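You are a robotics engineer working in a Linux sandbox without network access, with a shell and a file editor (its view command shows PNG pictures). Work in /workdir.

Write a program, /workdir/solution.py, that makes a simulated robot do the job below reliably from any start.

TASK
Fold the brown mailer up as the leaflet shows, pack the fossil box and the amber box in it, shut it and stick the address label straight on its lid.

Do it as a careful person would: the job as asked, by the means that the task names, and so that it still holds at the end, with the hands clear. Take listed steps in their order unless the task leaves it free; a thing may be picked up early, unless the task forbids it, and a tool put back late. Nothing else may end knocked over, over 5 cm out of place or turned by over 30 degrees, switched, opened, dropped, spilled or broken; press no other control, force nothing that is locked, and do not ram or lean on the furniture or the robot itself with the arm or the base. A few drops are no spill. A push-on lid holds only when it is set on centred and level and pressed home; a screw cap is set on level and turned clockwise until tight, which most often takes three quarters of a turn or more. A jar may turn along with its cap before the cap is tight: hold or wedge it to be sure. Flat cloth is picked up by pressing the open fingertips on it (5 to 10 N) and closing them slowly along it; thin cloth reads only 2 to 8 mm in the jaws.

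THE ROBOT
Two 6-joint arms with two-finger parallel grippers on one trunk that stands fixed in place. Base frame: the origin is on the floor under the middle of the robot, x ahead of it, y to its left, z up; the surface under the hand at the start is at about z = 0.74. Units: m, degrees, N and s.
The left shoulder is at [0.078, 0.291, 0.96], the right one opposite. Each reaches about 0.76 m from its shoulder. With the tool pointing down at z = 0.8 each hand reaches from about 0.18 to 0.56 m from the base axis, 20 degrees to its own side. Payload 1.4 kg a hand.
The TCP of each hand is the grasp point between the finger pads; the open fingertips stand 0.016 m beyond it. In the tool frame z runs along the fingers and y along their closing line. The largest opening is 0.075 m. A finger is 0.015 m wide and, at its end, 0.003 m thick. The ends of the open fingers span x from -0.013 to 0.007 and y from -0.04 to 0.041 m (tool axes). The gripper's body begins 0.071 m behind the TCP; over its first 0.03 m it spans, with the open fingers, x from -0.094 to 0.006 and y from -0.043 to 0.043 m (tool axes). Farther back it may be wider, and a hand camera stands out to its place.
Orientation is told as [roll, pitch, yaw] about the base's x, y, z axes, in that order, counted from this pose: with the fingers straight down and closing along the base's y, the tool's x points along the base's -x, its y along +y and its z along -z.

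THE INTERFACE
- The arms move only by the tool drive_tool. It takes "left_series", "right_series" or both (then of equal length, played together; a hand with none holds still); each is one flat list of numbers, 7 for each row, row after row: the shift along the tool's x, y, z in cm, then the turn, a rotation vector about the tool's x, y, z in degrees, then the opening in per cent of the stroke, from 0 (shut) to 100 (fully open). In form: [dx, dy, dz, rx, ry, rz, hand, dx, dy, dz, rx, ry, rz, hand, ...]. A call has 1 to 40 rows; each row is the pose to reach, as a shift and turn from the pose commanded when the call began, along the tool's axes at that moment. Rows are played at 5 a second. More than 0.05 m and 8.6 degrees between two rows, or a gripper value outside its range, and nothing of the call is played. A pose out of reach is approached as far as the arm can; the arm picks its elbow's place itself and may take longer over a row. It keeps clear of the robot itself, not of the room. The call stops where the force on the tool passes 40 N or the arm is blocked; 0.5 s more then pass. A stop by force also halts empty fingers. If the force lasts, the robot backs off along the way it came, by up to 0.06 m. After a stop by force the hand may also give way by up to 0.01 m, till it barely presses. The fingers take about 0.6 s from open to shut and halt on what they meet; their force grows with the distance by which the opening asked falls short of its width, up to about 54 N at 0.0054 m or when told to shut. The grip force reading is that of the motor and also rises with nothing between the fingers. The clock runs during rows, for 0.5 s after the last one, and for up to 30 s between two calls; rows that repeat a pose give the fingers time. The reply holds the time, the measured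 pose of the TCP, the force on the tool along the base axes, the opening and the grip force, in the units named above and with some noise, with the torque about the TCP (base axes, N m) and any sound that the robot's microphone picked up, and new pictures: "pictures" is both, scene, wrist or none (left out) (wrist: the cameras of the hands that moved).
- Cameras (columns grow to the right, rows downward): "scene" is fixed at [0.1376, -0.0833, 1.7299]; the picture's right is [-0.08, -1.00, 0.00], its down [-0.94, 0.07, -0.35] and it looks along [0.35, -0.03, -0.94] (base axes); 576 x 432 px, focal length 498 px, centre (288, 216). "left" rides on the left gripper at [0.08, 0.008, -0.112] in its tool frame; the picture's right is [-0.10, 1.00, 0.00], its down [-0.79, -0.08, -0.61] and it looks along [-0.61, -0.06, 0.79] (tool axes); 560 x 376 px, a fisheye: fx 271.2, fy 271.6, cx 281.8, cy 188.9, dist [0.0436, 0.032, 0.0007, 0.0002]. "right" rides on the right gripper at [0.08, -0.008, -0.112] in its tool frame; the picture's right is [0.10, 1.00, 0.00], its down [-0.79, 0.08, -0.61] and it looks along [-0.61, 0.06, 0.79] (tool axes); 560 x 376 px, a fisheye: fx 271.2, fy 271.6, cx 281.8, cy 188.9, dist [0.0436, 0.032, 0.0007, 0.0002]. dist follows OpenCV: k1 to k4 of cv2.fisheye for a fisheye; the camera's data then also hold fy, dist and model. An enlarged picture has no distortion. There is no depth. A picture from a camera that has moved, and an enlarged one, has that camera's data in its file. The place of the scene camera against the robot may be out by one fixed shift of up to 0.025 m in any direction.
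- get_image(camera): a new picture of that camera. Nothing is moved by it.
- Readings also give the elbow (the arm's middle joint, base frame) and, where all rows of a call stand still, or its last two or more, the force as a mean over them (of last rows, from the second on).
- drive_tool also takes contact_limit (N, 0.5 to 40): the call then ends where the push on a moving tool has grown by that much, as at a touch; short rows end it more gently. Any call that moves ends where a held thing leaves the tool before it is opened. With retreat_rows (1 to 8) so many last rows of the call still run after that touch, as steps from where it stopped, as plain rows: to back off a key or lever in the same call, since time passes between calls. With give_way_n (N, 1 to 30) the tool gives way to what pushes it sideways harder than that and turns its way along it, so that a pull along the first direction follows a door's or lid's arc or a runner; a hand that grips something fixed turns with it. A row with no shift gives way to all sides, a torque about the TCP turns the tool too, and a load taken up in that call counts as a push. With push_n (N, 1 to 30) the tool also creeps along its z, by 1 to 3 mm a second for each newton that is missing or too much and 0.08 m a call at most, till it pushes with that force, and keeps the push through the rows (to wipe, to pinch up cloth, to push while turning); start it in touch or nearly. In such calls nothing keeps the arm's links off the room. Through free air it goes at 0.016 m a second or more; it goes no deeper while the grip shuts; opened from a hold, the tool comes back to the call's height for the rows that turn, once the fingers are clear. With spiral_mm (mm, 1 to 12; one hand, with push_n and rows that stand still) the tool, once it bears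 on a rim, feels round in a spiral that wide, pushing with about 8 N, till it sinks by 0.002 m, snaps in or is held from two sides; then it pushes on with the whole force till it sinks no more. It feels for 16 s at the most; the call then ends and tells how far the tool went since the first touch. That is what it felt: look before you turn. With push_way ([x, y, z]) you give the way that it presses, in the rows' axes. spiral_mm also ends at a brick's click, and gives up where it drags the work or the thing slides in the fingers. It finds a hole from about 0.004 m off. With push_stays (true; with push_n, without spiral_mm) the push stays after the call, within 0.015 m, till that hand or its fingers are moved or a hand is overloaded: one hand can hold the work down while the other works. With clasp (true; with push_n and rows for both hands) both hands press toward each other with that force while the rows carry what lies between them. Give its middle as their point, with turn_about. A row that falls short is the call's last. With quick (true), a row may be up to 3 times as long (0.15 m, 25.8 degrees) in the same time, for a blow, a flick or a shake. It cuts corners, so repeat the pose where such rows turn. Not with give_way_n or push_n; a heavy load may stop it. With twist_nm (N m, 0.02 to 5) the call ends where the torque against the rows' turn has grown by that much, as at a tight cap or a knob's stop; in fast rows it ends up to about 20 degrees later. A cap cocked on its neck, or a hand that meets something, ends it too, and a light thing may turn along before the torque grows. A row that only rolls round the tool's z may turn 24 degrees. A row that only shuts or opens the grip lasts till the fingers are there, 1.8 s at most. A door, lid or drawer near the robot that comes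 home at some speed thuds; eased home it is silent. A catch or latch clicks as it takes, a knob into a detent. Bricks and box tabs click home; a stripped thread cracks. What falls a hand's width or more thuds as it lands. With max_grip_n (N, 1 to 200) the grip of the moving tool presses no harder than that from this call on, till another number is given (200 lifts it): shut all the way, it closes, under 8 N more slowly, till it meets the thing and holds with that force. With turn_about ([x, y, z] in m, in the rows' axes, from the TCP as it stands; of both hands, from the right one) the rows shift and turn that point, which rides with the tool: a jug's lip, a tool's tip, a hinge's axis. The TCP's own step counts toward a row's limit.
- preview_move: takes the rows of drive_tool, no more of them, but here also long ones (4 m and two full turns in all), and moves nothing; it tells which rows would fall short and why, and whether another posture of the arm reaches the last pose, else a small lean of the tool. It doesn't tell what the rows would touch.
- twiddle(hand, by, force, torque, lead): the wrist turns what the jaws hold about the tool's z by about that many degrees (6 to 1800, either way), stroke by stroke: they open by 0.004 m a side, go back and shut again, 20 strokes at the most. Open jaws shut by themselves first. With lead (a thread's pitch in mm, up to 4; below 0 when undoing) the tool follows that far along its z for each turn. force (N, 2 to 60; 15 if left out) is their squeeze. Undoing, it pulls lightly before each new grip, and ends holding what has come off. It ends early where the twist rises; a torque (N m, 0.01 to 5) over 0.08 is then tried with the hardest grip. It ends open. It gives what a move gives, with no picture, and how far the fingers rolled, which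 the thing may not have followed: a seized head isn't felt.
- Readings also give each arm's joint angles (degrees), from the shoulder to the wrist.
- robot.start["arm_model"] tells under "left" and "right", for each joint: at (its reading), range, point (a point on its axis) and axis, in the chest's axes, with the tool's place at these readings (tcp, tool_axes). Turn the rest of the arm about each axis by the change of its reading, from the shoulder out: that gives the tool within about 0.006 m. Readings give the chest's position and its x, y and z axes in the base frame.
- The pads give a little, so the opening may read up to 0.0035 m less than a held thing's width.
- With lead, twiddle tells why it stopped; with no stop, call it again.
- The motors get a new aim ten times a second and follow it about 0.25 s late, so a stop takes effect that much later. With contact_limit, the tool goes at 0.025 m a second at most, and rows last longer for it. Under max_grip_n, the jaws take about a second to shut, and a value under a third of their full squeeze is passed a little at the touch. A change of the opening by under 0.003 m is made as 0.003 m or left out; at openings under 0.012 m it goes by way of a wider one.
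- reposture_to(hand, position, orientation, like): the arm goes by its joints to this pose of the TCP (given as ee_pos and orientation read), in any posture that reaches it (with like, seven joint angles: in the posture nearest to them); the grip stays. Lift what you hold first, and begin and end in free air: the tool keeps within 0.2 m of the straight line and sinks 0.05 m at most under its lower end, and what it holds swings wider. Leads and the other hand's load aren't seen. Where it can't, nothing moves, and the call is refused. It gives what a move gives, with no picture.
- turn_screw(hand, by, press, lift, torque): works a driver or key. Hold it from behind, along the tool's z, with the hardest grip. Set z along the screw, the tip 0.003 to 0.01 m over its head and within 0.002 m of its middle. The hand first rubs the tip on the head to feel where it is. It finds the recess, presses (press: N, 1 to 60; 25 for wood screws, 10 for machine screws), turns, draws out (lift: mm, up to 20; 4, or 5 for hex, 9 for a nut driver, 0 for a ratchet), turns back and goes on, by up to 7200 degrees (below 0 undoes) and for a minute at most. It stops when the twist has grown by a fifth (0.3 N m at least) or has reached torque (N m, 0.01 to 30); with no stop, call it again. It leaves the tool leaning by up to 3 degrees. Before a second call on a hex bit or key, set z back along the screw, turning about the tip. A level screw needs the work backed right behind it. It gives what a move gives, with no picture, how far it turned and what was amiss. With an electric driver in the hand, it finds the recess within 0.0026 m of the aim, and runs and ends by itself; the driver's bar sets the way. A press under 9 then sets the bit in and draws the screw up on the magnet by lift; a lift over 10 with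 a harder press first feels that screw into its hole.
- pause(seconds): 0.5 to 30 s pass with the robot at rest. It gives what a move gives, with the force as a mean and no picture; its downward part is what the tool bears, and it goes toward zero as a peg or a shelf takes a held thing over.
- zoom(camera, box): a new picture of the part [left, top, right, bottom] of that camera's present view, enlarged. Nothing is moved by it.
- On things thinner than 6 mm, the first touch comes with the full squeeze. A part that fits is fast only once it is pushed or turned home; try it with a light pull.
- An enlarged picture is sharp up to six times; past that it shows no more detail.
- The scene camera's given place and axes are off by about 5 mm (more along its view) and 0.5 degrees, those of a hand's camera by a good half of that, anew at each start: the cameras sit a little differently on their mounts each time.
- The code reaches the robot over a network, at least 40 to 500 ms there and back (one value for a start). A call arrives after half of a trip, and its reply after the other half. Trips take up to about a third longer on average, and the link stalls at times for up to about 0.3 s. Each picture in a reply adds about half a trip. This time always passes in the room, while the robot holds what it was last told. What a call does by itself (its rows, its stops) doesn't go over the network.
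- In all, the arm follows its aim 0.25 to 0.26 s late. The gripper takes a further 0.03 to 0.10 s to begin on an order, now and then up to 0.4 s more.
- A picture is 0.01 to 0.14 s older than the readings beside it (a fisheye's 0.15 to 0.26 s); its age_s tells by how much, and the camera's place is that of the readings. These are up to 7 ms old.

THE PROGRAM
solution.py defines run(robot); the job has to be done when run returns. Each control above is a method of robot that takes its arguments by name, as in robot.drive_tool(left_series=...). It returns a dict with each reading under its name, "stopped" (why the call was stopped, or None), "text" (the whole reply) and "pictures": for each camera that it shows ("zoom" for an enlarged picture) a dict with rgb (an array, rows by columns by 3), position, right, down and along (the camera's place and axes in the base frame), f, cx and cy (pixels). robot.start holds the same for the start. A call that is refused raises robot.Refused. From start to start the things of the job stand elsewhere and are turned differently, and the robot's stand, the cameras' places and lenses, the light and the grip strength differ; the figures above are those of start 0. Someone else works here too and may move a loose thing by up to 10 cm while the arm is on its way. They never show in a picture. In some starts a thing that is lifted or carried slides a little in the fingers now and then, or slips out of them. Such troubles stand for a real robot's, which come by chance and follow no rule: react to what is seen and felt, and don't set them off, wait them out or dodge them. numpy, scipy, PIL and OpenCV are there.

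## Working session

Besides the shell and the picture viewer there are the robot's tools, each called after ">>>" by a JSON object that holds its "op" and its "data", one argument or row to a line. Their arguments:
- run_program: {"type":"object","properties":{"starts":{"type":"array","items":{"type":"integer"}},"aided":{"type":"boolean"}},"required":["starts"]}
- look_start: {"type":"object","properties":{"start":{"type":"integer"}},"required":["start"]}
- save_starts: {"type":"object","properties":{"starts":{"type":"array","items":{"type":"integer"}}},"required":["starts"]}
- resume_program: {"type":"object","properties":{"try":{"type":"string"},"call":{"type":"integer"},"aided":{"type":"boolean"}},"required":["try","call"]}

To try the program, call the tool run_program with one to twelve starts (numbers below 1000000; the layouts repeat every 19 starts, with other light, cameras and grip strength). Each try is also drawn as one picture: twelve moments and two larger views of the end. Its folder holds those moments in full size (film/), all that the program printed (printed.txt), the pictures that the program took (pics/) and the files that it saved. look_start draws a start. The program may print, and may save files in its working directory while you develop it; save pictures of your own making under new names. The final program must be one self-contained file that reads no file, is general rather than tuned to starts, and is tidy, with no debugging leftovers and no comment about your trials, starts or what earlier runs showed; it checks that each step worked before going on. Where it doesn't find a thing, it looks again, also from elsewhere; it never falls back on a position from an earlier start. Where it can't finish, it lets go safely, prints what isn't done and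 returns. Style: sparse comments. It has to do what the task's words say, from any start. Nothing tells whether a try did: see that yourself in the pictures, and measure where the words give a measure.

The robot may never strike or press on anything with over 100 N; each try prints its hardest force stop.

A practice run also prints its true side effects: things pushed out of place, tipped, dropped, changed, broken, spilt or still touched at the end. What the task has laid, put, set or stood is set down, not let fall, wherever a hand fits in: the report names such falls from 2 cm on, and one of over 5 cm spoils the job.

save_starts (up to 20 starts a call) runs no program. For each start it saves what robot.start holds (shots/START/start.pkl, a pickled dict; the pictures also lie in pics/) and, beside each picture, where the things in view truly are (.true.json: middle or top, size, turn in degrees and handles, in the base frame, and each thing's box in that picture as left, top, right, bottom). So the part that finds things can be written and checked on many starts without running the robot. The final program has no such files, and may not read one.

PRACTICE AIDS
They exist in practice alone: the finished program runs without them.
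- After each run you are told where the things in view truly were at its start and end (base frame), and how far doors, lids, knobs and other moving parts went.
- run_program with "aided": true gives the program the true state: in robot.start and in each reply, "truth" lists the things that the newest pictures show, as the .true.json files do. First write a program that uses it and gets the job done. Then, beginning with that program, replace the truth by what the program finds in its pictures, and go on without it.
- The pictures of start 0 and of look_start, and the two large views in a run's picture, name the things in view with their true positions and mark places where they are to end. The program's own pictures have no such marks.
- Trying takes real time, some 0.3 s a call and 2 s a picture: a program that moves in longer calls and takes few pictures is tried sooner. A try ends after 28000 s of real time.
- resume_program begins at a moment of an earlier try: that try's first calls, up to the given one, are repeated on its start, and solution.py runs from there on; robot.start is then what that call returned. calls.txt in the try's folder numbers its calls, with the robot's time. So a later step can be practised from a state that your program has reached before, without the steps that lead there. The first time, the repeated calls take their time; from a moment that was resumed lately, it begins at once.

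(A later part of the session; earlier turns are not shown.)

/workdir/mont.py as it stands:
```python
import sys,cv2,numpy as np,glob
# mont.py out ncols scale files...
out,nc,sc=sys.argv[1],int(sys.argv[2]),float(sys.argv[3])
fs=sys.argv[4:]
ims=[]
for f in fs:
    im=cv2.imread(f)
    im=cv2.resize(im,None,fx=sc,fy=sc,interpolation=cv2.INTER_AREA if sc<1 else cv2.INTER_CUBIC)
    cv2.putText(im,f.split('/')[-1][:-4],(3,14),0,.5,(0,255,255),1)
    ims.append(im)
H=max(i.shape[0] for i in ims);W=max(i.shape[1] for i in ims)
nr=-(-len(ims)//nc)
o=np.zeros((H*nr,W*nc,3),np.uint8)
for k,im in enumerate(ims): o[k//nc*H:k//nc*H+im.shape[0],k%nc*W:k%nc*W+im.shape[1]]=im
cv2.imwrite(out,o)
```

```bash
cd /workdir && cat job.py
```

```text
'# Looking and recovering'
class Unfinished(Exception):
    """A part of the job could not be done."""
def table(*rows):
    """A function that interpolates the other columns by the first."""
    T=np.array(rows,float);return lambda a:[np.interp(a,T[:,0],c) for c in T.T[1:]]
def sight(b,h,thing=None):
    """Sees the mailer or a thing with a hand's camera before going on."""
    if not any(b.look(h,thing) for _ in range(2)):raise Trouble(f'the {thing or "mailer"} is not where it was')
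def find_mailer(b):
    """Looks for the mailer where it was, then all around, and keeps what fits the picture better."""
    b.doubt(5);share=b.survey()
    if share>.5:return share
    kept=b.x.copy(),b.P.copy();_,x,y,yaw=spot_mailer(b.picture('scene'),b.scene(),b.ang,b.x[:2]);b.assume(0,[x,y,rad(yaw)],[7,7,.07]);afresh=b.survey()
    if afresh<share+.05:b.x[:],b.P=kept
    return max(share,afresh)
def look_out(b,h,x,y,pitch):
    """Takes a hand high over the table; returns its camera's picture and pose."""
    b.swing(h,W(h,(x,y,990),(0,pitch,0),75).moved(inv(b.M)));return b.picture(HAND[h]),b.A[h].camera()[0]
def search_mailer(b):
    """Looks for the mailer with the cameras of the free hands."""
    for h in[h for h in HAND if h not in b.carrying]:
        with suppress(Trouble):
            _,x,y,yaw=spot_mailer(*look_out(b,h,300,150,3),b.ang,b.x[:2]);kept=b.x.copy(),b.P.copy();b.assume(0,[x,y,rad(yaw)],[15,15,.08]);found=b.look(h)>.4
            if not found:b.x[:],b.P=kept
            b.aside(h)
            if found:return True
    return False
def find(b,thing):
    """Looks for a thing with the scene camera, and failing that with the nearer hand's."""
    h=RIGHT if thing==LABEL else LEFT;b.aside();allowed=(abs(GRID-(460,h*215))<(260,325)).all(-1)&(norm(GRID-b.x[:2],axis=-1)>120*(thing==LABEL))
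    def spotted(cam,C):
        score,x,y,yaw=spot_thing(cam,C,thing,allowed);b.expect_thing(x,y,rad(yaw),FOOT[thing]);return score>(.42 if thing==AMBER else .3)
    def from_above(view):
        with suppress(Trouble):return spotted(*look_out(b,h,*view)) and b.look(h,thing)>enough
    views=(340,300,8),(450,300,15),(b.x[0]+10,h*b.x[1],8);enough=.6 if thing==LABEL else .4
    found=(spotted(b.picture('scene'),b.scene()) and b.survey(thing)>enough) or any(map(from_above,views))
    b.aside()
    if not found:raise Trouble(f'the {thing} is not to be seen')
    b.places[thing]=b.place(thing)
def withdraw(b,h):
    w=b.now(h).slack()
    if h==LEFT and b.A[h].w<38:b.carrying.discard(h)
    if h not in b.carrying:w=w.but(g=np.clip(b.A[h].w+22*(w.g<25),25,75))
    if norm(w.p)<300 or w.p[2]<90:
        with suppress(Trouble):b.move(h,[b.now(h).slack(),w],hold=4);b.move(h,w.but(UP*30-40*w.R[:,2]),step=12)
    with suppress(Trouble):b.aside(h)
def recover(b):
    """Takes the hands that hold nothing away and finds the mailer again."""
    for h in HAND:
        if h not in b.holding:withdraw(b,h)
    b.doubt(4)
    if b.holding and(b.survey() or any(b.look(h) for h in b.holding)):return
    free_hands(b);b.aside()
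    if not find_mailer(b):search_mailer(b)
def attempt(b,what,step,done=lambda:True,tries=3):
    """Does a step until its check holds."""
    for _ in range(tries):
        try:
            step()
            if done():return
        except Trouble as trouble:print(f'{what}: {trouble}');recover(b)
    raise Unfinished(what)
def look_round(b):
    """Finds the mailer, calibrates both arms on it, and notes what stands around it."""
    b.aside();cam=b.picture('scene');_,x,y,yaw=spot_mailer(cam,b.scene(),b.ang,WORKSPACE);b.assume(0,[x,y,rad(yaw)],[25,25,.1])
    if not(b.survey() or search_mailer(b)):raise Trouble('the mailer is not to be seen')
    stand=inv(b.M)@frames([np.clip(b.x[:3],(340,-70,rad(-10)),(400,70,rad(10)))])[0]
    for k,(p,o) in enumerate((((0,140,110),(-40,5,0)),((60,150,70),(-10,15,-20)))):
        views={h:W(h,p,o,75).moved(stand) for h in HAND};b.go({h:w if k else b.arc(h,w) for h,w in views.items()},free=.5)
        for h in HAND:
            if not k:b.check_mount(h)
            sight(b,h)
    for thing in SIZE:find(b,thing)
    one,two,label=(b.places[thing][:2,3] for thing in SIZE);C=b.scene();_,*foot,yaw=spot_board(cam,C);b.edge=spot_edge(cam,C)
    tray,feeder,board=frames([(*(one+two)/2,np.arctan2(*(one-two)[::-1])),(*label,b.x[THING+2]),(*foot,rad(yaw))])
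    b.obstacles=[block(tray,(-105,105),(-55,55),(-50,22)),block(feeder,(-14,105),(-60,60),(-50,75)),block(feeder,(-38,0),(-50,50),(70,78)),block(board@frame(Ry(15)),(0,200),(-210,210),(-50,330))]
'# Moving the mailer'
def slide(b,goal,press=6):
    """Drags the mailer by a fingertip of each hand."""
    shifts=inv(b.M)@route(b,goal)
    spots=[((X,120),(yaw,pitch,roll)) for X in(-20,0,25) for yaw,pitch,roll in((-90,12,0),(-90,20,-12),(-60,25,0),(-45,40,0))]
    level=LID*('lid' in b.fixed)
    if level:spots=[((0,60),(0,pitch,-30)) for pitch in(0,25)]
    elif b.ang['back']<5:spots+=[((85,60),(-90,25,-12))]
    elif b.ang['back']>40:spots=[spot for spot in spots if spot[0][0]<0 and not spot[1][2]]
    worth=lambda h,p,o:ease(b,h,[W(h,[*p,level+z],o).moved(shift) for z in(0,60) for shift in shifts[::3]],b.obstacles)
    grips={h:max(spots,key=lambda spot:worth(h,*spot)) for h in HAND};at=lambda h,z,F=0:W(h,[*grips[h][0],level+z],grips[h][1],F=(0,0,-F))
    b.go({h:b.arc(h,[at(h,110).but([-20,h*50,0]),at(h,50)]) for h in HAND})
    for h in HAND:sight(b,h)
    b.go({h:at(h,14) for h in HAND},free=1);b.go({h:at(h,2,press) for h in HAND},step=4);drag=.55*press
    for _ in range(6):
        local={h:b.tip(h) for h in HAND};paths={};legs=max(int(300/max(b.distance(goal),49)),2);shifts=inv(b.M)@route(b,goal)[:legs+1]
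        for h in HAND:
            way=[at(h,2,press).but(p=[*local[h][:2],level+2]).moved(shift) for shift in shifts];speed=np.gradient([w.p for w in way],axis=0)
            paths[h]=[w.but(F=w.F+drag*v/max(norm(v),2)) for w,v in zip(way,speed)]
        b.go(paths,step=12);drag=min(drag+.6*(legs==6),.8*press);one,two=(app(b.M,b.tip(h)) for h in HAND);heading=lambda v:np.arctan2(*-v[:2]*[1,-1])
        b.x[2]=heading(one-two)-heading(local[LEFT]-local[RIGHT]);b.x[:2]=((one+two)/2-Rv(UP*b.x[2])@(local[LEFT]+local[RIGHT])/2)[:2];b.doubt(7)
        seen=[b.look(h) for h in HAND]
        slipped=max(norm((b.tip(h)-at(h,2).p)*[1,1.3,0]) for h in HAND)
        if not all(seen) or b.distance(goal)<7 or slipped>28:break
    here={h:at(h,2).but(p=b.tip(h)) for h in HAND};b.go({h:[w.but(F=-UP*3),w.but(UP*15)] for h,w in here.items()});b.aside();b.doubt(3);find_mailer(b)
def carry(b,h,goal):
    """Drags the mailer by its pinched front wall."""
    w=b.now(h);light=w.but(F=-UP*2);b.move(h,light);way=route(b,goal);b.x[:3]=goal
    b.move(h,[light.moved(inv(b.M)@M) for M in way[1:]],step=12);b.move(h,w,hold=3);b.doubt(7);b.survey();b.look(h);b.move(h,w.but(p=[*b.tip(h)[:2],w.p[2]]))
def comfort_here(b,steps): return comfort(b,steps,b.x[None,:3])[0]
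def settle(b,steps,later=(),enough=20):
    """Brings the mailer to where the hands can do these steps."""
    for _ in range(4):
        if comfort_here(b,steps)>enough and(not later or comfort_here(b,later)>5):return
        standing='front' in b.fixed and 'lid' not in b.fixed
        if standing and not b.holding:take_front(b,max(HAND,key=lambda h:comfort_here(b,do(take_front,h))))
        goal=best_place(b,steps,later)[1];later=();enough=min(enough,14)
        if b.distance(goal)<10:return
        if standing:carry(b,*b.holding,goal)
        else:slide(b,goal)
def make_room(b,steps,later=()): attempt(b,'moving the mailer',lambda:settle(b,steps,later))
def work(b,what,step,h,done=lambda:True,tries=3): attempt(b,what,lambda:(settle(b,do(step,h),enough=3),step(b,h)),done,tries)
'# Folding the walls'
def press_down(b,h,where,p,o,F,g,pull=(0,0),aside=0):
    if b.holding.get(h)==where:return
    at=lambda z,F=(0,0,0):W(h,[*p[:2],p[2]+z],o,g,0,F)
    b.swing(h,[at(110).but([-50*aside,h*70*aside,0]),at(40)]);sight(b,h);b.move(h,at(17));b.move(h,at(2),step=6);b.bear(h,at(0,[*pull,-F]),where)
def lift_off(b,h,z):
    w=b.now(h).slack();b.move(h,[w.but(UP*4),w.but(UP*z)]);b.holding.pop(h,None)
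class Flap:
    """A panel's free edge, lifted to bend a crease; the creases in give bend along elastically."""
    def __init__(s,b,h,panel,point,normal,hinge,M,yaw,give={},held='base'):
        vars(s).update(b=b,h=h,panel=next(iter(named(LEFT,**{panel:0}))),p=np.array([*point,CARD/2]),n=np.array([*normal,0.]),hinge=hinge,M=M,yaw=yaw,give=give,held=held)
        s.way=-np.sign(s.n@Rz(yaw)[:,1]);s.g=30;s.off=np.zeros(3);s.flat=unit(s.n);s.before={k:b.angle(h,k) for k in give};s.note()
    def note(s): s.rest=max(s.b.angle(s.h,s.hinge),0);s.most=max(14,s.rest/.45+10)
    def measure(s,rest):
        s.b.expect(8,s.h,**{s.hinge:rest});s.b.look(s.h);s.b.survey();s.note()
    def load(s,a): return np.clip((a-s.rest)/(s.most-s.rest),0,1)
    def frame(s,a,more=0):
        T=fold(named(LEFT,**{s.hinge:a+more},**{k:s.before[k]+v*s.load(a) for k,v in s.give.items()}));return inv(T[s.held])@T[s.panel]
    def edge(s,a): return app(s.frame(a),s.p)+s.off
    def lever(s,a,inset=0): return app(s.frame(a,1)-s.frame(a),s.p-inset*s.n)/rad(1)
    def finger(s,p,lean,pitch,F=(0,0,0)): return W(s.h,p,(s.yaw,pitch,s.way*lean),s.g,-s.way,np.array(F))
    def at(s,a,lean,pitch,inset=0,N=0,load=1):
        T=s.frame(a);F=-N*T[:3,:3]@s.n;v=s.lever(a,inset);F=F+T[:3,2]*(s.M*s.load(a)-F@v)/(T[:3,2]@v)
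        return s.finger(app(T,s.p-inset*s.n)+s.off,lean,pitch,F*load+.2*N*UP)
    def flick(s,N,top,pitch,lean=8):
        """Catches a flat panel's edge on a finger's pad and lifts it; tells whether it stayed there."""
        b,h=s.b,s.h;e=s.p*[1,1,0];p=e+s.n*9;w=lambda p,F=(0,0,0):s.finger(p,lean,pitch,F)
        b.swing(h,[w(p+UP*90-s.n*30),w(p+UP*35)]);sight(b,h);b.move(h,w(p+UP*12),step=4,free=1);b.move(h,w(p-UP),step=3);e=e+UP*b.tip(h)[2]
        b.move(h,[w(e+s.n*9,-UP),w(e,-s.n*2-UP)],step=2,hold=1);b.move(h,[w(e,-s.n*2-UP*4.5),w(e,-s.n*N-UP*4)],step=2);s.off=(b.tip(h)*[1,h,1]-s.p)*[1,1,0]
        b.move(h,[s.at(0,lean,pitch,0,N).but(UP*2)]+[s.at(a,lean,pitch,0,N) for a in(7,14,top)],step=24);held=b.force(h)*[1,h,1]@s.n<-1.8
        s.most,s.rest=top,.43*(top-10);back=s.rest+.2*(top-s.rest)
        b.move(h,[s.at(back,lean,pitch,0,2),s.at(back,lean,pitch,-14,0,0)],step=14);s.off*=0;s.measure(s.rest if held else 3);return held
    def loosen(s,N,*how):
        if not any(s.edge(s.rest)[2]>18 or s.flick(N+more,*how) and s.edge(s.rest)[2]>11 for more in(0,.5,1,0,1,.5)):raise Trouble('the edge does not come up')
    def lifting(s,a,N,tilt,depth):
        lean,pitch=tilt(a)[:2];v=s.lever(a);shut=s.g==0
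        up=rad(np.clip(lean-18*shut+14,0,90-np.degrees(np.arctan2(-v@s.flat,v[2]))));d=UP*np.sin(up)-s.flat*np.cos(up)
        return s.finger(s.edge(a)-UP*depth-s.flat*(depth*np.tan(rad(lean))-shut*(3+.3*depth)),lean,pitch,d*max(N,s.M*s.load(a)/(d@v)))
    def under(s,N,tilt,top,depth=14,step=7):
        """Gets a finger under the raised edge and lifts it to the angle top."""
        b,h,a0=s.b,s.h,s.rest;beside=lambda z:s.finger(s.edge(s.rest)+s.flat*12+UP*z,*tilt(s.rest)[:2])
        if norm(b.now(h).p-beside(30).p)>70:b.swing(h,beside(70));sight(b,h)
        b.move(h,beside(28));sight(b,h);s.note();a0=s.rest;first=min(depth,s.edge(a0)[2]-7)
        b.move(h,beside(6),step=6,free=1);b.move(h,beside(-first),step=6);b.move(h,[s.lifting(a0,N*.6,tilt,first),s.lifting(a0,N,tilt,first)],step=4)
        b.expect(max(4,(top-a0)/4),h,**{s.hinge:max(a0,.5*(top-10))})
        b.move(h,[s.lifting(a0+(top-a0)*t,N,tilt,first+(depth-first)*t) for t in(.08,.2,.4,.6,.8,1)],step=step)
    def let_down(s,tilt,top,keep):
        s.most,s.rest=top,max(s.rest,keep*(top-10));s.b.move(s.h,[s.lifting(a,.3,tilt,14) for a in np.linspace(top,s.rest,4)[1:]],step=14)
        s.b.move(s.h,s.b.now(s.h).slack().but(s.n*[16,16*s.h,0]))
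def wing(b,h,hinge,yaw,give,held='base'): return Flap(b,h,'wing',(200.5,98.4),(.947,.321),hinge,320,yaw,give,held)
def crease_back(b,h):
    press_down(b,-h,'base',(0,-5,3),(-90,30,0),15,30,(3,-1));f=wing(b,h,'back',-64,dict(lid=13,wing=10));tilt=table((0,18,15),(50,15,35))
    f.loosen(4.8,32,12);f.under(1.5,tilt,58,step=14);f.let_down(tilt,58,.45);f.measure(f.rest)
def crease_front(b,h):
    """Holds the front wall down and lifts all the rest by a wing."""
    press_down(b,-h,'front wall',(-65,15,3),(-90,14,0),15,0,(2,-1));f=wing(b,h,'front',-80,dict(back=25,lid=7,wing=5),'front');tilt=table((0,12,20),(14,22,30),(42,12,30))
    def held(front,back,g=0):
        T=fold({'front':front,'back':back,'lid':6});p=app(inv(T['front'])@T['wingL'],f.p-18*f.n);x,_,z=p+[54,0,0]
        return W(h,p,(-90,30,front+back-84),g,0,np.array([-z,0,x])*320/(x*x+z*z))
    f.under(1,tilt,f.most,18,14);start=f.most,f.before['back']+25;b.move(h,held(*start,6),step=8);b.move(h,held(*start),hold=3);b.check_pinch(h)
    b.expect(6,front=10);b.move(h,[held(30,41),held(43,36)],step=10);b.wait(8);b.move(h,held(38,36).on(h).but(g=30),step=10);f.let_down(tilt,43,.5);lift_off(b,-h,60)
    b.expect(5,front=15,back=b.ang['back']);b.expect(8,h,wing=5);b.look(-h);b.look(h);b.survey()
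def hold_side(b,h): press_down(b,h,'side',(-15,186,3),(0,0,0),22,30)
def raise_back(b,h):
    hold_side(b,-h);f=wing(b,h,'back',-85,dict(lid=13,wing=10));f.g=0
    tilt=table((20,18,25,14),(55,18,43,14),(85,15,45,14),(100,15,45,42),(135,0,40,42));f.under(1.5,tilt,max(65,f.rest+8),step=14);f.give=dict(lid=9,wing=5);extra=0;b.expect(20,back=55)
    for angles in((80,88),(100,112),(124,134)):
        path=[f.at(a,*tilt(a)) for a in angles];b.move(h,[w.but(F=w.F+extra) for w in path],step=10);extra=.7*(b.force(h)-path[-1].F)*[1,1,0]
    b.wait(25);f.most,f.rest=135,77
    b.move(h,[f.at(a,*tilt(a)) for a in np.linspace(135,f.rest,5)[1:]]+[f.at(f.rest-12,*tilt(f.rest)[:2],inset) for inset in(14,-25)],step=14)
    b.move(h,b.now(h).but([0,h*80,0]));b.expect(20,back=75);b.expect(8,h,wing=b.angle(h,'wing'));b.aside(h);b.survey()
def press_back(b,h):
    """Bends the back wall far over, so that it stays upright when let go."""
    hold_side(b,-h);tilt=table((60,-36,-50),(75,-24,-46),(100,-10,-40),(125,0,-25),(145,-5,-12))
    def at(a,F=0,off=0,down=0):
        T=fold({'back':a})['back'];return W(h,app(T,[101,66,-6-off]),(0,*tilt(a)),F=T[:3,2]*F-UP*down)
    way_in=lambda w:[w.but([-30,h*130,110]),w.but([12,h*90,70]),w.but([6,h*30,22]),w]
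    b.swing(h,way_in(at(b.ang['back'],0,9))[:2]);sight(b,h);a0=b.ang['back'];b.move(h,way_in(at(a0,0,9))[2:],step=15,free=1)
    b.move(h,[at(a,7*(a-a0)/(135-a0)) for a in np.linspace(a0,133,7)],step=9);reached=138
    for k in range(4):
        b.expect(5,back=max(138+2.5*k,reached));b.expect(8,earBL=-8,earBR=-8);b.survey();reached=b.ang['back'];b.expect(10,back=80)
        if reached>142.5:break
        b.move(h,at(138+k,7+k*.6,0,2+k*1.2),step=5,hold=5)
    b.wait(30);b.move(h,[at(a,7*(a-86)/54) for a in np.linspace(140,86,5)],step=12);b.move(h,way_in(at(81,0,9))[::-1],step=20)
    b.expect(8,back=86);b.expect(7,earBL=-9,earBR=-9);b.aside();b.survey()
< truncated lines 205-322 >
..."""
    nearer=np.clip([400,300,0]-place[:3,3],-150,150)*[1,1,0]/300
    return [box_grip((-6,0,z),g,F,roll).moved(place@frame(Rz(turn))).but(nearer*max(z-85,0)).moved(inv(b.M)) for z in heights]
def best_grip(b,thing,blocks=()):
    """The turn and the roll of the hand with which a box is easiest to take."""
    worth=lambda how:min(ease(b,LEFT,over_box(b,b.places[thing],*how),[*b.obstacles[1:],*blocks]),24)-abs(how[1])/2
    return max(product((0,180),(0,-6,6,-12,12)),key=worth)
def take_box(b,thing):
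    how=best_grip(b,thing,[(O@inv(b.M),half) for O,half in OPEN_MAILER]);at=lambda *heights,**grip:over_box(b,b.place(thing),*how,heights,**grip)
    held=partial(b.check_pinch,LEFT,SIZE[thing][1]-6,SIZE[thing][1]+4)
    def seen_from(z): b.move(LEFT,at(z),free=1);return b.look(LEFT,thing)>.42
    b.swing(LEFT,at(190,85),free=1);b.look(LEFT,thing)
    if not any(map(seen_from,(40,85,130))):raise Trouble(f'the {thing} is not where it was')
    if b.now(LEFT).p[2]>60:b.move(LEFT,at(40))
    b.move(LEFT,at(9)+at(5,F=2),step=12);b.put_back=b.A[LEFT].goal;b.move(LEFT,at(4,g=0,F=2),hold=4,max_grip_n=14);held()
    b.carrying.add(LEFT);b.move(LEFT,at(25,g=0),step=12);held();b.move(LEFT,at(85,190,g=0))
def put_box(b,thing=FOSSIL,Y=-28):
    """Sets the held box down in the mailer; tells whether it is then seen there."""
    width=SIZE[thing][1];held=partial(b.check_pinch,LEFT,width-6,width+4);at=lambda X,z,*grip:box_grip((X,Y,z),*grip);outside=box_grip((-45,170,185))
    b.swing(LEFT,outside);held();b.move(LEFT,at(-20,90),free=1);held();sight(b,LEFT)
    b.move(LEFT,[at(-5,55),at(-3,12)],step=12);held();b.move(LEFT,at(-3,6,0,2),step=4,hold=2);b.carrying.clear();b.move(LEFT,at(-3,6,width+5,1),hold=6)
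    b.move(LEFT,[box_grip(p,width+5) for p in((-5,Y*.85,40),(-25,Y*.7,90))],step=15,max_grip_n=200)
    b.expect_thing(*app(b.M,(3,Y,0))[:2],b.x[2],TABLE+CARD);seen=b.look(LEFT,thing);b.move(LEFT,outside.but(g=width+5),step=15);b.aside();return seen
def make_way(b):
    """Brings the mailer to where the hand gets into it, and past it to the boxes."""
    waiting=[thing for thing in(FOSSIL,AMBER) if thing in b.places and not in_mailer(b,thing)]
    b.reserved=[app(b.M@w.T(),HULL) for thing in waiting for w in over_box(b,b.places[thing],*best_grip(b,thing))]
    settle(b,[partial(put_box,Y=Y) for Y in(-28,31)],enough=14);b.reserved=[]
    free_hands(b)
def pack(b,thing,Y):
    """Puts a box into the mailer, and tells how far to the left it lies there."""
    def step():
        if not b.carrying:
            make_way(b);find(b,thing)
            if in_mailer(b,thing):return
            make_way(b);take_box(b,thing)
        seen=put_box(b,thing,Y);b.places[thing]=b.place(thing)
        if not seen:
            '# The walls may hide it; it is only fetched again if it shows outside.'
            with suppress(Trouble):find(b,thing)
    attempt(b,f'packing the {thing}',step,lambda:in_mailer(b,thing),5);return(inv(b.M)@b.places.pop(thing))[1,3]
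'# Shutting the lid'
def fold_wing(b,h):
    take_front(b,-h);lid=table((0,0),(14,10),(60,8),(90,2),(160,-4))
    turn_ear(b,h,'wing',lambda a:lid(a)[0],table((0,15,12,-45),(45,15,15,-45),(90,0,42,-40),(160,-10,56,-27)),40,121,160,80,.5)
def bend_tuck(b,h,top=76,lean=42):
    take_front(b,-h);upright=fold({'back':90})['tuck']
    def at(a,g=0,out=0,M=0):
        w=W(h,app(upright,[244+out*np.cos(rad(lean)),48+out*np.sin(rad(lean)),CARD/2]),(-90,lean,0),g)
        return w.moved(fold({**b.ang,'tuck':a})['tuck']@inv(upright)).but(F=(M/103,0,0))
    a0=b.ang['tuck'];b.swing(h,[at(a0,44,70).but([-40,h*70,0]),at(a0,44,50)]);sight(b,h);b.move(h,at(a0,44),step=12,free=1);b.move(h,at(a0),hold=3);b.check_pinch(h);rest=.6*(top-10);b.expect(12,tuck=rest)
    b.move(h,[at(a,M=170) for a in np.linspace(max(a0,14),top,4)]);b.wait(6)
    b.move(h,[at(rest),at(rest,30),at(rest,30,50)],step=15);b.expect(3,lid=0);b.look(h);b.aside(h);b.survey()
def on_corner(h,p,tilt,g,side,F=(0,0,0)):
    w=W(h,p,(-90,25,0),g,side,F);R=Ry(-tilt)@w.R;return w.but(-2.5*R[:,2],R=R)
def corner(b,lid,tuck,off=0,Y=24,r=35):
    """A point on the tuck flap and one on the lid, on either side of their crease, and the two hinges."""
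    T=fold({**b.ang,'lid':lid,'tuck':tuck});return app(T['tuck'],[216+r,Y,-off]),app(T['lid'],[216-r,Y,0]),app(T['lid'],[(112.9,Y,0),(216,Y,0)])
def lead_in(b,h,last=68):
    """Grips the corner of lid and tuck flap, and leads the flap in behind the front wall."""
    def press(lid,tuck,tilt,g,moments=(0,0),off=0):
        p,_,hinges=corner(b,lid,tuck,off);Fx,Fz=np.linalg.solve(np.cross([0,-1,0],p-hinges)[:,::2],moments);return on_corner(h,p,tilt,g,-1,(Fx,0,Fz))
    def grip(lid):
        front,rear,hinges=corner(b,lid,118);p=(front+rear)/2;d=rear-front;x,_,z=hinges[0]-p;down=min(4.5,200/x)
        return on_corner(h,p,np.degrees(np.arctan2(d[2],d[0])),norm(d),0,((200-down*x)/z,0,-down))
    ahead,moment,tilt=table((15,12,170,0),(48,4,40,30))(b.ang['lid']);clear=lambda off:press(b.ang['lid'],b.ang['tuck'],tilt,66,off=off)
    b.swing(h,[clear(12).but([-30,h*130,30]),clear(12).but(UP*30)]);b.expect(4,lid=b.ang['lid']);sight(b,h);b.move(h,clear(10),step=15,free=1)
    a0=b.ang['tuck'];lid=min(b.ang['lid']+ahead,53);first=[clear(0),press(lid,a0+10,tilt,66,(moment,45))]
    bend=[press(lid,a,tilt+(60-a)/3,66-(a-60)/5,(moment,165*min(1,(a-a0)/(.8*a0+10)))) for a in np.linspace(a0+25,110,4)];b.move(h,first+bend,step=6,hold=2)
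    b.move(h,grip(lid),step=7,hold=3);b.expect(6,tuck=74)
    if b.error(h)[2]>12:raise Trouble('the tuck flap does not fold')
    b.move(h,[grip(a) for a in np.linspace(lid,last,5)[1:]],step=7);b.expect(10,lid=max(lid-5,15))
    if b.error(h)[2]>18:b.move(h,[grip(40),grip(22)],step=10);raise Trouble('the lid does not go down')
    if b.error(h)@(.5,0,1)>1:b.move(h,grip(last).but(F=b.force(h)*[1,0,1]),hold=2)
def reopen(b,h):
    """Lifts a half shut lid by the edge of its tuck flap, which lies outside the front wall."""
    def at(lid,off=0,F=0):
        edge,_,hinges=corner(b,lid,b.ang['tuck'],r=52.4);x,_,z=edge-hinges[0]
        return on_corner(h,edge+[7-off,0,-10],35,75,-1,unit(np.array([z+30,0,-x]))*F)
    lid=b.ang['lid'];b.swing(h,at(lid,16).but([-10,0,60]));sight(b,h);lid=b.ang['lid'];b.move(h,at(lid,16),step=10,free=1);b.expect(10,lid=25)
    b.move(h,[at(lid,0,.5)]+[at(a,0,2) for a in np.linspace(lid-10,10,5)],step=8);b.wait(10)
    b.move(h,[at(25,0,1),at(42),at(42,20),at(42,20).but([-10,0,50])],step=10);b.expect(6,tuck=60);b.look(h);b.aside(h);b.survey()
def steady(b,h):
    """Holds the mailer down by a fingertip on its side wall."""
    press_down(b,h,'side wall',(-20,83,LID+1),(0,15,-38),14,0,(0,-1.5),1)
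    if b.error(h)[2]<-11:raise Trouble('the finger slips off the side wall')
def shut(b,h):
    """Leads the tuck flap in, unless it is in already, and presses the lid down."""
    home=lambda lid,tilt,g,F:on_corner(h,corner(b,lid,90)[1],tilt,g,1,(0,0,-F))
    if b.ang['lid']<55 or b.ang['tuck']<84:steady(b,-h)
    try:
        if b.ang['lid']>40 and b.ang['tuck']<84:reopen(b,h)
        if b.ang['lid']<55:lead_in(b,h)
        else:b.swing(h,home(55,14,46,0))
        b.move(h,[home(70,16,44,5),home(73,9,58,5),home(81,4,64,5),home(90,0,66,6)],step=7)
        if b.error(h)[2]>20:raise Trouble('the lid does not go down')
        b.move(h,home(90,0,66,14),hold=5);b.wait(10);b.expect(10,lid=90-np.clip(b.error(h)[2],0,50));b.expect(3,tuck=88)
    finally:
        w=b.now(h).slack().but(g=66);b.move(h,[w.but(UP*5),w.but(UP*max(205-w.p[2],5))],step=20);b.aside(h)
        if -h in b.holding:lift_off(b,-h,30);b.aside(-h)
def lid_is_shut(b):
    """Tells whether the scene camera's picture fits a shut lid, and no better an open one."""
    share=find_mailer(b);kept=b.x.copy(),b.P.copy()
    if share<.42:
        b.expect(10,lid=15,tuck=74)
        if find_mailer(b)>share+.08:return False
        b.x[:],b.P=kept
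    return share>0 and b.ang['lid']>84
'# The label'
def slope(a): return np.array([-np.cos(rad(a)),0,np.sin(rad(a))])
ADDRESS=frame(p=(3,-20,LID));BAR=np.array([-12.5,0,0]);BITE=14
def label_grip(O,tilt,skew): return lambda p,g=0:P(p,Ry(tilt)@Rz(skew)@np.c_[[0,1,0],UP,[1,0,0]],g,-1).moved(O)
def pinch_path(O,tilt,skew):
    """Five moves: over the label, beside its free end, under it, lifting it and pinching it."""
    w=label_grip(O,tilt,skew);under=lambda a:BAR+25*slope(a)-(BITE-3.5)*slope(tilt)-2*UP;beside=w([-48,0,under(0)[2]],60)
    '# The tool stands still while the fingers shut: were it to lag, the free end would tip up and jam.'
    pinch=[w(BAR+(25-BITE)*slope(tilt)-2*UP).on(0).but(g=g) for g in np.linspace(36-tilt/5,0,6)]
    lift=[w(under((tilt-30)*k),g) for k,g in((.6,60),(1.25,60),(1.25,50),(1.25,40),(1.25,30))]
    return [beside.but(UP*55)],[beside],[w(under(0),60)],lift+pinch[:1],pinch[1:]
def peel_path(O,tilt,skew): return [label_grip(O,tilt,skew)(BAR+[du,0,dz]+(25-BITE)*slope(tilt)) for du,dz in((1,12),(8,32),(16,56),(5,95))]
def take_label(b):
    """Gets a finger under the label's free end, pinches it and peels it off."""
    find(b,LABEL);label=lambda:inv(b.M)@b.place(LABEL);path=lambda k:pinch_path(label(),tilt,b.skew)[k]
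    worth=lambda how:ease(b,RIGHT,sum(pinch_path(label(),*how),peel_path(label(),*how)),b.obstacles[1:2])-how[0]*.45-how[1]*.5
    tilt,b.skew=max(product(range(30,76,9),(0,10,20,30)),key=worth);b.swing(RIGHT,path(0),free=1)
    for k in(1,2):sight(b,RIGHT,LABEL);b.move(RIGHT,path(k),step=7,free=1)
    b.look(RIGHT,LABEL);b.move(RIGHT,path(3),step=4,hold=2,max_grip_n=200)
    '# From here on the label may stick to a finger, so it is peeled off even after a stop.'
    with suppress(Trouble):b.move(RIGHT,path(4),hold=3)
    b.carrying.add(RIGHT);b.move(RIGHT,peel_path(label(),tilt,b.skew),step=10)
def lay_label(b,tilt=48):
    """Lays the label down from its far end, holds it there, and draws the finger out from under it."""
    grip=label_grip(ADDRESS,tilt,b.skew);at=lambda far,middle,z=0:grip([37.5,0,z]+25*slope(tilt*far)+25*slope(tilt*middle)+(25-BITE)*slope(tilt))
    b.swing(RIGHT,at(1,1,60),free=1)
    if b.survey(LABEL)>.8:b.carrying.clear();raise Trouble('the label is still on the feeder')
    if not b.look(RIGHT):find_mailer(b)
    b.move(RIGHT,at(1,1,12),step=8,free=1);b.look(RIGHT)
    b.move(RIGHT,[at(1,1),at(.5,.67),at(0,.33),at(0,0),at(0,0).but(F=-UP*1.5)],step=4,hold=2)
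    try:press_down(b,LEFT,'label',(32,7,LID),(-48,18,-32),7,0)
    except Trouble:b.aside(LEFT)
    b.carrying.clear();w=at(0,0).but(g=14);b.move(RIGHT,w,hold=2);b.move(RIGHT,[w.but([-12,0,-3]),w.but([-28,0,0],F=(-3,0,0)),w.but([-40,0,25],F=(-3,0,0))],step=4)
    b.aside(RIGHT);b.aside(LEFT)
def label_on_lid(b):
    """Looks for the label on the lid, and notes where it lies."""
    find_mailer(b);score,*p=spot_address(b.picture('scene'),b.scene(),b.M@frame(p=UP*LID));b.places[LABEL]=frame(b.M[:3,:3],[*p,TABLE+LID]);return score>.65
def smooth_label(b,h):
    X,Y=np.clip((inv(b.M)@b.places[LABEL])[:2,3],(-20,-45),(20,45));at=lambda u,z,F=0:W(h,(X+u,h*Y,LID+z),(0,20,0),40,0,(0,0,-F))
    b.swing(h,at(25,50),free=1);sight(b,h)
    for u in(25,0,-25):b.move(h,[at(u,20),at(u,8)]);b.move(h,[at(u,0),at(u,0,5)],step=5,hold=2);lift_off(b,h,20)
    b.aside()
'# The job'
def do(step,*hands): return [partial(step,h=h) for h in hands]
def crease_steps(h): return do(crease_back,h)+do(crease_front,h)
def raise_steps(h): return do(raise_back,h)+do(press_back,h)
def handier(b,steps,later=lambda h:[]):
    """The hand that has more room for some steps, and needs less moving of the mailer for them."""
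    plans={h:best_place(b,steps(h),steps(h)+later(h)) for h in HAND};return max(HAND,key=lambda h:plans[h][0]-b.distance(plans[h][1])/20)
def survey_table(b): attempt(b,'finding the mailer',lambda:look_round(b))
def crease_walls(b):
    h=handier(b,crease_steps,raise_steps);make_room(b,crease_steps(h),crease_steps(h)+raise_steps(h))
    work(b,'creasing the back wall',crease_back,h,lambda:b.ang['back']>14)
    work(b,'creasing the front wall',crease_front,h,lambda:b.ang['front']>11,4);b.aside()
def stand_back(b):
    h=handier(b,raise_steps);make_room(b,raise_steps(h))
    work(b,'raising the back wall',raise_back,h,lambda:b.ang['back']>58)
    work(b,'setting the back wall',press_back,h,lambda:b.ang['back']>72)
def stand_front(b):
    both=lambda h:do(raise_front,h)+side_steps(-h);h=handier(b,lambda h:do(raise_front,h),both);make_room(b,do(raise_front,h),both(h))
    work(b,'raising the front wall',raise_front,h)
def first_side(b): fold_side(b,-next(iter(b.holding)))
def second_side(b):
    h=LEFT if 'outerR' in b.fixed else RIGHT;let_go(b,h);work(b,'holding the front wall',take_front,-h);fold_side(b,h)
def pack_boxes(b): pack(b,AMBER,31 if pack(b,FOSSIL,-28)<0 else -35);find_mailer(b)
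def fold_lid(b):
    for h in(RIGHT,LEFT):
        let_go(b,h);work(b,'holding the front wall',take_front,-h);make_room(b,do(fold_wing,h))
        fold_over(b,f'folding the {HAND[h]} wing',fold_wing,h,'wing',88,78)
    make_room(b,do(bend_tuck,LEFT)+do(shut,LEFT)+[lay_label])
    work(b,'bending the tuck flap',bend_tuck,LEFT,lambda:b.ang['tuck']>25)
def shut_lid(b):
    def step():
        if b.ang['lid']<25:settle(b,do(shut,LEFT),enough=5)
        elif b.ang['lid']<68:b.expect(6,lid=min(b.ang['lid'],54),tuck=58);b.survey()
        else:b.expect(12,tuck=90);b.survey()
        free_hands(b);shut(b,LEFT)
    attempt(b,'shutting the lid',step,lambda:lid_is_shut(b),4);b.fix(lid=91,tuck=88,wingL=92,wingR=92)
def label_lid(b):
    def step():
        if not b.carrying:settle(b,[lay_label],enough=8);take_label(b)
        lay_label(b)
    attempt(b,'sticking the label on',step,lambda:label_on_lid(b));offset=(inv(b.M)@b.places[LABEL])[:2,3]
    h=max(HAND,key=lambda h:comfort_here(b,do(smooth_label,h)));attempt(b,'pressing the label down',lambda:smooth_label(b,h))
    if(abs(offset)>(18,50)).any():raise Unfinished('the label overhangs the lid')
STAGES=[('finding the things',survey_table),('creasing the walls',crease_walls),('standing the back wall up',stand_back),('standing the front wall up',stand_front),('folding the first side',first_side),('folding the second side',second_side),('packing the boxes',pack_boxes),('folding the wings and the tuck flap',fold_lid),('shutting the lid',shut_lid),('sticking the label on',label_lid)]
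def give_up(b):
    """Sets down a box that is still held, and takes both hands away."""
    b.holding.clear()
    if LEFT in b.carrying:
        with suppress(Trouble):w=b.put_back.moved(inv(b.M));b.swing(LEFT,[w.but(UP*80,g=0),w.but(g=0),w],hold=3)
    b.carrying.clear()
    for h in HAND:withdraw(b,h)
def run(robot):
    b=Rig(robot)
    for k,(_,stage) in enumerate(STAGES):
        try:stage(b)
        except Exception as reason:
            print(f'Gave up: {reason}.');print('Not done:',', '.join(what for what,_ in STAGES[k:]));give_up(b);return
    print('The mailer is folded, packed, shut and labelled.')
```

```bash
cd /workdir && sed -n 203,324p job.py
```

```text
    b.wait(30);b.move(h,[at(a,7*(a-86)/54) for a in np.linspace(140,86,5)],step=12);b.move(h,way_in(at(81,0,9))[::-1],step=20)
    b.expect(8,back=86);b.expect(7,earBL=-9,earBR=-9);b.aside();b.survey()
def raise_front(b,h):
    """Stands the front wall up and keeps it pinched."""
    press_down(b,-h,'floor',(-3,50,3),(-90,38,0),15,42,(-2.5,0),1);f=Flap(b,h,'front',(-112.6,56),(-1,0),'front',320,-90)
    f.under(2,table((15,25,25),(55,22,35),(86,0,35)),86,18);grip=lambda z,pitch,g,F:W(h,(-54,58,z),(-90,pitch,0),g,-1,F)
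    b.move(h,[grip(40,36,20,(5,0,0)),grip(10,36,20,(4.5,0,-3)),grip(10,36,8,(3,0,-3))],step=8);b.move(h,grip(10,36,0,(0,0,-3)),hold=3);b.check_pinch(h)
    w=b.now(-h).slack();b.move(-h,[w.but(UP*5),w.but([0,-h*60,70]),w.but([0,-h*140,110])]);b.aside(-h)
    b.bear(h,grip(7,30,0,(0,0,-17)),'front',hold=10);b.fix(front=90);b.doubt(4);b.survey()
def take_front(b,h):
    """Pinches the standing front wall and holds the mailer down by it."""
    if b.holding.get(h)=='front':return
    let_go(b,-h);at=lambda z,g,F=0:W(h,(-55,47+(z-36)*.4,z),(-90,35,0),g,0,(0,0,-F))
    b.swing(h,[at(130,44).but([-20,0,0]),at(85,44)]);sight(b,h);b.move(h,at(36,44),step=12,free=1);b.move(h,at(36,0),hold=3,max_grip_n=200);b.check_pinch(h)
    b.bear(h,at(36,0,15),'front',hold=3);b.doubt(4);b.survey()
def hold_front(b,h):
    """Takes the front wall again if it was let go; it springs back until a side is locked."""
    if b.holding.get(h)=='front' or 'back' in b.fixed:return take_front(b,h)
    b.fixed=b.fixed-{'front'};b.expect(15,front=50);b.survey();raise_front(b,h)
def let_go(b,h):
    if h not in b.holding:return
    w=b.now(h).slack();b.move(h,[w,w.but([-6,0,3],g=36)],hold=2);b.move(h,w.but([-6,h*30,70],g=36),step=12);b.aside(h)
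def free_hands(b):
    for h in list(b.holding):let_go(b,h);b.doubt(4);b.survey()
def turn_ear(b,h,ear,wall,tilt,r,height,top,M=100,extra=0):
    """Sweeps an ear or a wing past its place and lets it spring back; wall gives its carrier's angle."""
    parent,_,pivot,outline=PANELS[ear+'L'];X=np.sign(outline[0][0])*(54+height)
    def at(a,load=1,off=0):
        T=fold({**b.ang,parent:wall(a),ear+'L':a})[ear+'L'];return W(h,app(T,[X,pivot+r-min(a,60)/6,-3-off]),tilt(a),F=T[:3,2]*M*load/r)
    first=lambda:at(b.angle(h,ear),0,14);b.swing(h,[first().but([0,h*25,150]),first().but([0,h*25,60])],step=20);sight(b,h);a0=b.angle(h,ear)
    b.move(h,[first().but([0,h*25,30]),first()],step=20);rest=.6*(top-10);b.expect(30,h,**{ear:rest})
    b.move(h,[at(a0,0)]+[at(a) for a in np.linspace(max(14,a0+10),top,8)],step=7);b.insist(h,extra);b.wait(25)
    b.move(h,[at(a,load) for a,load in zip(np.linspace(top,rest,4)[1:],(.6,.3,0))]+[at(rest,0,10)],step=12)
    w=b.now(h);b.move(h,[w.but([-10,h*25,40]),w.but([-25,h*50,100])])
    if parent not in b.fixed:b.expect(8,**{parent:wall(top)})
    b.look(h);b.expect(5,h,**{ear:b.angle(h,ear)});b.aside(h);b.survey()
def back_ear(b,h):
    hold_front(b,-h);free='back' not in b.fixed;wall=lambda a:np.interp(a,(0,14,60,125),(b.ang['back'],88,84,75) if free else(89,89,88,84))
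    turn_ear(b,h,'earB',wall,table((0,15,12,-45),(45,15,15,-45),(90,0,42,-40),(150,-10,46,-27)),39,22,150 if free else 145)
def front_ear(b,h): hold_front(b,-h);turn_ear(b,h,'earF',lambda a:88,lambda a:(-90,38,0),38,28,126)
def nudge_back(b,h):
    """Pushes the back wall upright by its wing."""
    hold_front(b,-h);at=lambda X,Y=106,Z=104,F=0:W(h,(X,Y,Z),(0,22,-35),F=(-F,0,0));X=86+120/np.tan(rad(b.ang['back']))
    b.swing(h,[at(0,200,120),at(X,175,110),at(X)]);b.move(h,at(57,F=1),step=10);b.move(h,at(90),step=10);b.move(h,[at(95,175,110),at(0,200,120)])
    b.expect(8,back=84);b.aside(h);b.survey()
def U(a): return np.array([0,np.cos(rad(a)),np.sin(rad(a))])
SIDE=np.array([-5,85.6,1.4]);SIDE_PITCH=27
def lift_side(b,h):
    """Lifts the side flap off the table and creases its three folds."""
    f=Flap(b,h,'inner',(-5,207.2),(0,1),'top',80,5,dict(outer=10,inner=13));f.loosen(3,45,8);f.yaw=0
    held=lambda outer,psi,M,g=0,r=38:W(h,SIDE+59.1*U(outer)+6.8*U(psi-8)+r*U(psi),(0,SIDE_PITCH,psi-90),g,0,U(outer+90)*M/59)
    try:f.under(1,table((15,25,10),(57,10,SIDE_PITCH)),57,18);b.move(h,held(10,80,70,6),step=8);b.move(h,held(10,80,70),hold=3);b.check_pinch(h)
    except Trouble:
        '# From above, a flat flap looks much like a slightly raised one.'
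        b.expect(5,h,top=0);raise
    b.expect(10,h,outer=40,top=20);b.expect(3,h,inner=1)
    b.move(h,[held(16,82,190),held(35,90,190),held(55,97,200),held(70,101,210),held(80,104,230)],step=8);b.wait(3)
    b.move(h,[held(60,85,100),held(40,65,0),held(40,65,0,24),held(40,65,0,24,85)],step=12);b.move(h,b.now(h).but(U(-25)*[1,45*h,45]))
    b.look(h);b.survey()
def roll_side(b,h):
    """Stands the outer wall up and turns the inner wall over it with the open fingers."""
    a0=b.angle(h,'outer');p0=b.angle(h,'top')+b.angle(h,'inner')
    def spot(outer,phi,r,off=0):
        top=min(phi-min(8,(phi-p0)/4),95);corner=SIDE+59.1*U(outer);return corner,corner+6.8*U(outer+top)+(r-6.8)*U(outer+phi)+(2.5+off)*U(outer+phi-90)
    def push(outer,phi,r,off=0):
        corner,p=spot(outer,phi,r,off);F=np.linalg.solve([np.cross([1,0,0],p-c)[1:] for c in(SIDE,corner)],[200*(outer-a0)/(90-a0),80*min(1,(phi-p0)/28)])
        return W(h,p,(0,SIDE_PITCH,-42),44,-1,[0,*F])
    def turn(phi,r,F):
        back=np.array([SIDE[0],87.2,35]);d=spot(90,phi,r)[1]-back;return W(h,back,(0,SIDE_PITCH,-np.degrees(np.arctan2(d[2],-d[1]))),norm(d),1,[0,*F])
    def prop(outer,r,roll,off=0): return W(h,SIDE+r*U(outer)+(1.4+off)*U(outer-90),(0,SIDE_PITCH,roll),75,1,U(outer+90)*(outer-32)*3/r)
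    if p0<55:
        b.move(h,[push(a0,p0,70,25),push(a0,p0,22,14)],step=15,free=1)
        b.move(h,[push(a0,p0,22),push((a0+90)/2,p0+11,23),push(89,52,25),push(90,68,26),push(90,82,28)],step=7)
    else:
        b.swing(h,prop(32,125,-60,8));sight(b,h);b.move(h,[prop(32,50,-60,8),prop(47,51,-59),prop(62,52,-58),prop(76,50,-55),prop(90,48,-52)],step=7)
    b.expect(6,h,outer=40,top=55,inner=45);b.move(h,[turn(95,28,(-3,-2.7)),turn(115,29,(-4,-3)),turn(135,30,(-4.5,-3)),turn(155,32,(-4.5,-3))],step=7)
    if norm(b.error(h))>16:raise Trouble('the inner wall does not turn in')
def astride(h,z,g,F=(0,0,0),X=SIDE[0],Y=82.2,roll=0): return W(h,(X,Y,z),(0,SIDE_PITCH,roll),g,0,F)
def turn_down(b,h):
    at=partial(astride,h,Y=74,roll=4);b.move(h,[at(30,24,(0,-3,-6),Y=76),at(12,28,(0,-3,-11)),at(17,28,(0,-3,0))],step=4)
def lock_side(b,h):
    """Pinches both walls and pushes the inner one down until its tabs click into the floor."""
    at=partial(astride,h);push=27
    for z in(18,24):
        b.move(h,at(z,0,roll=4),hold=6,max_grip_n=200);b.check_pinch(h,7,20)
        if b.tip(h)[2]>36:raise Trouble('the fingers do not get astride the side wall')
        b.move(h,at(z,0),max_grip_n=15,hold=3)
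        for grip in(15,13,11,9):
            try:b.move(h,at(12,0,(9,0,-push)),hold=7,max_grip_n=grip)
            except Trouble:push-=3
            if b.clicks>1:break
        b.move(h,at(7,0,(4,0,-20)),max_grip_n=200,hold=3);b.move(h,[at(9,0),at(12,26)],hold=2)
        if b.clicks:break
        b.move(h,at(24,26),step=4)
    b.move(h,at(84,26,X=-30),step=12);b.aside(h)
def close_side(b,h):
    if b.clicks:return
    hold_front(b,-h)
    if b.angle(h,'outer')<30 and b.angle(h,'top')+b.angle(h,'inner')<55:lift_side(b,h)
    if 'back' not in b.fixed:
        b.expect(4,back=b.ang['back']);b.look(h);b.survey()
        if b.ang['back']<85:nudge_back(b,h)
    roll_side(b,h);turn_down(b,h);lock_side(b,h)
def side_steps(h): return [partial(step,h=h) for step in(back_ear,front_ear,close_side)]
def fold_over(b,what,step,h,hinge,good,fair):
    """Folds a flap, again if need be, until it stays at a good angle, or in the end at a fair one."""
    with suppress(Unfinished):work(b,what,step,h,lambda:b.angle(h,hinge)>good)
    if b.angle(h,hinge)<fair:raise Unfinished(what)
def fold_side(b,h):
    name=HAND[h];b.clicks=0;make_room(b,side_steps(h))
    fold_over(b,f'folding in the {name} back ear',back_ear,h,'earB',74 if 'back' in b.fixed else 84,70)
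    if b.ang['back']<82:work(b,'standing the back wall up',nudge_back,h,lambda:b.ang['back']>80)
    fold_over(b,f'folding in the {name} front ear',front_ear,h,'earF',74,66)
    work(b,f'rolling the {name} side wall',close_side,h,lambda:b.clicks>0,4)
    b.fix(h,outer=89.6,top=82,inner=98,earF=90,earB=90,front=89.5,back=89.5);b.doubt(4);b.survey()
'# Packing'
def box_grip(p,g=0,F=0,roll=0): return W(LEFT,p,(0,30,roll),g,0,(0,0,-F))
def in_mailer(b,thing): return(abs((inv(b.M)@b.places[thing])[:2,3])<(50,75)).all()
def over_box(b,place,turn,roll,heights=(4,45,85,130,190),g=72,F=0):
    """Poses above a box; the high ones lie nearer to the arm."""
    nearer=np.clip([400,300,0]-place[:3,3],-150,150)*[1,1,0]/300
    return [box_grip((-6,0,z),g,F,roll).moved(place@frame(Rz(turn))).but(nearer*max(z-85,0)).moved(inv(b.M)) for z in heights]
```

```bash
cd /workdir && P=runs/116_start3049/pics && python3 mont.py tmp/a.png 4 0.7 $P/461_right.png $P/463_zoom.png $P/468_right.png $P/472_zoom.png $P/482_left.png $P/484_zoom.png $P/488_zoom.png $P/489_right.png $P/498_left.png $P/500_zoom.png $P/505_zoom.png $P/507_right.png $P/512_left.png $P/524_zoom.png $P/531_zoom.png $P/561_left.png; sed -n 440,535p runs/116_start3049/calls.txt | cut -c1-150
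```

```text
440 1263.5 s drive_tool
441 1263.7 s get_image
442 1266.4 s drive_tool
443 1268.3 s drive_tool
444 1272.5 s drive_tool
445 1279.2 s pause
446 1282.9 s drive_tool
447 1283.1 s get_image
448 1290.4 s drive_tool
449 1290.5 s zoom
450 1294.2 s drive_tool
451 1296.7 s drive_tool
452 1304.5 s drive_tool
453 1304.7 s zoom
454 1312.3 s drive_tool
455 1312.5 s get_image
456 1314.5 s drive_tool
457 1315.8 s drive_tool
458 1318.1 s drive_tool
459 1324.5 s drive_tool
460 1324.7 s get_image
461 1326.9 s drive_tool
462 1331.2 s drive_tool
463 1332.7 s drive_tool
464 1335.8 s drive_tool
465 1338.6 s drive_tool
466 1341.5 s drive_tool
467 1352.2 s pause
468 1355.9 s drive_tool
469 1362.3 s drive_tool
470 1364.8 s drive_tool
471 1371.9 s drive_tool
472 1372.1 s zoom
473 1373.1 s get_image
474 1374.0 s zoom
475 1374.9 s zoom
476 1376.0 s get_image
477 1376.9 s zoom
478 1377.8 s get_image
479 1379.1 s zoom
480 1384.7 s drive_tool
481 1384.9 s get_image
482 1387.3 s drive_tool
483 1387.5 s get_image
484 1389.0 s drive_tool
485 1389.2 s get_image
486 1391.6 s drive_tool
487 1395.9 s drive_tool
488 1399.3 s drive_tool
489 1403.4 s drive_tool
490 1403.6 s zoom
491 1403.9 s get_image
492 1406.5 s drive_tool
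493 1406.7 s get_image
494 1411.7 s drive_tool
495 1418.7 s drive_tool
496 1419.0 s get_image
497 1420.8 s drive_tool
498 1422.1 s drive_tool
499 1423.8 s drive_tool
500 1425.5 s drive_tool
501 1429.4 s drive_tool
502 1437.0 s drive_tool
503 1444.3 s drive_tool
504 1444.5 s zoom
505 1445.2 s get_image
506 1446.1 s zoom
507 1446.8 s get_image
508 1453.5 s drive_tool
509 1453.7 s get_image
510 1455.9 s drive_tool
511 1457.8 s drive_tool
512 1459.5 s drive_tool
513 1461.0 s drive_tool
514 1462.9 s drive_tool
515 1464.6 s drive_tool
516 1466.1 s drive_tool
517 1468.0 s drive_tool
518 1469.7 s drive_tool
519 1476.5 s drive_tool
```

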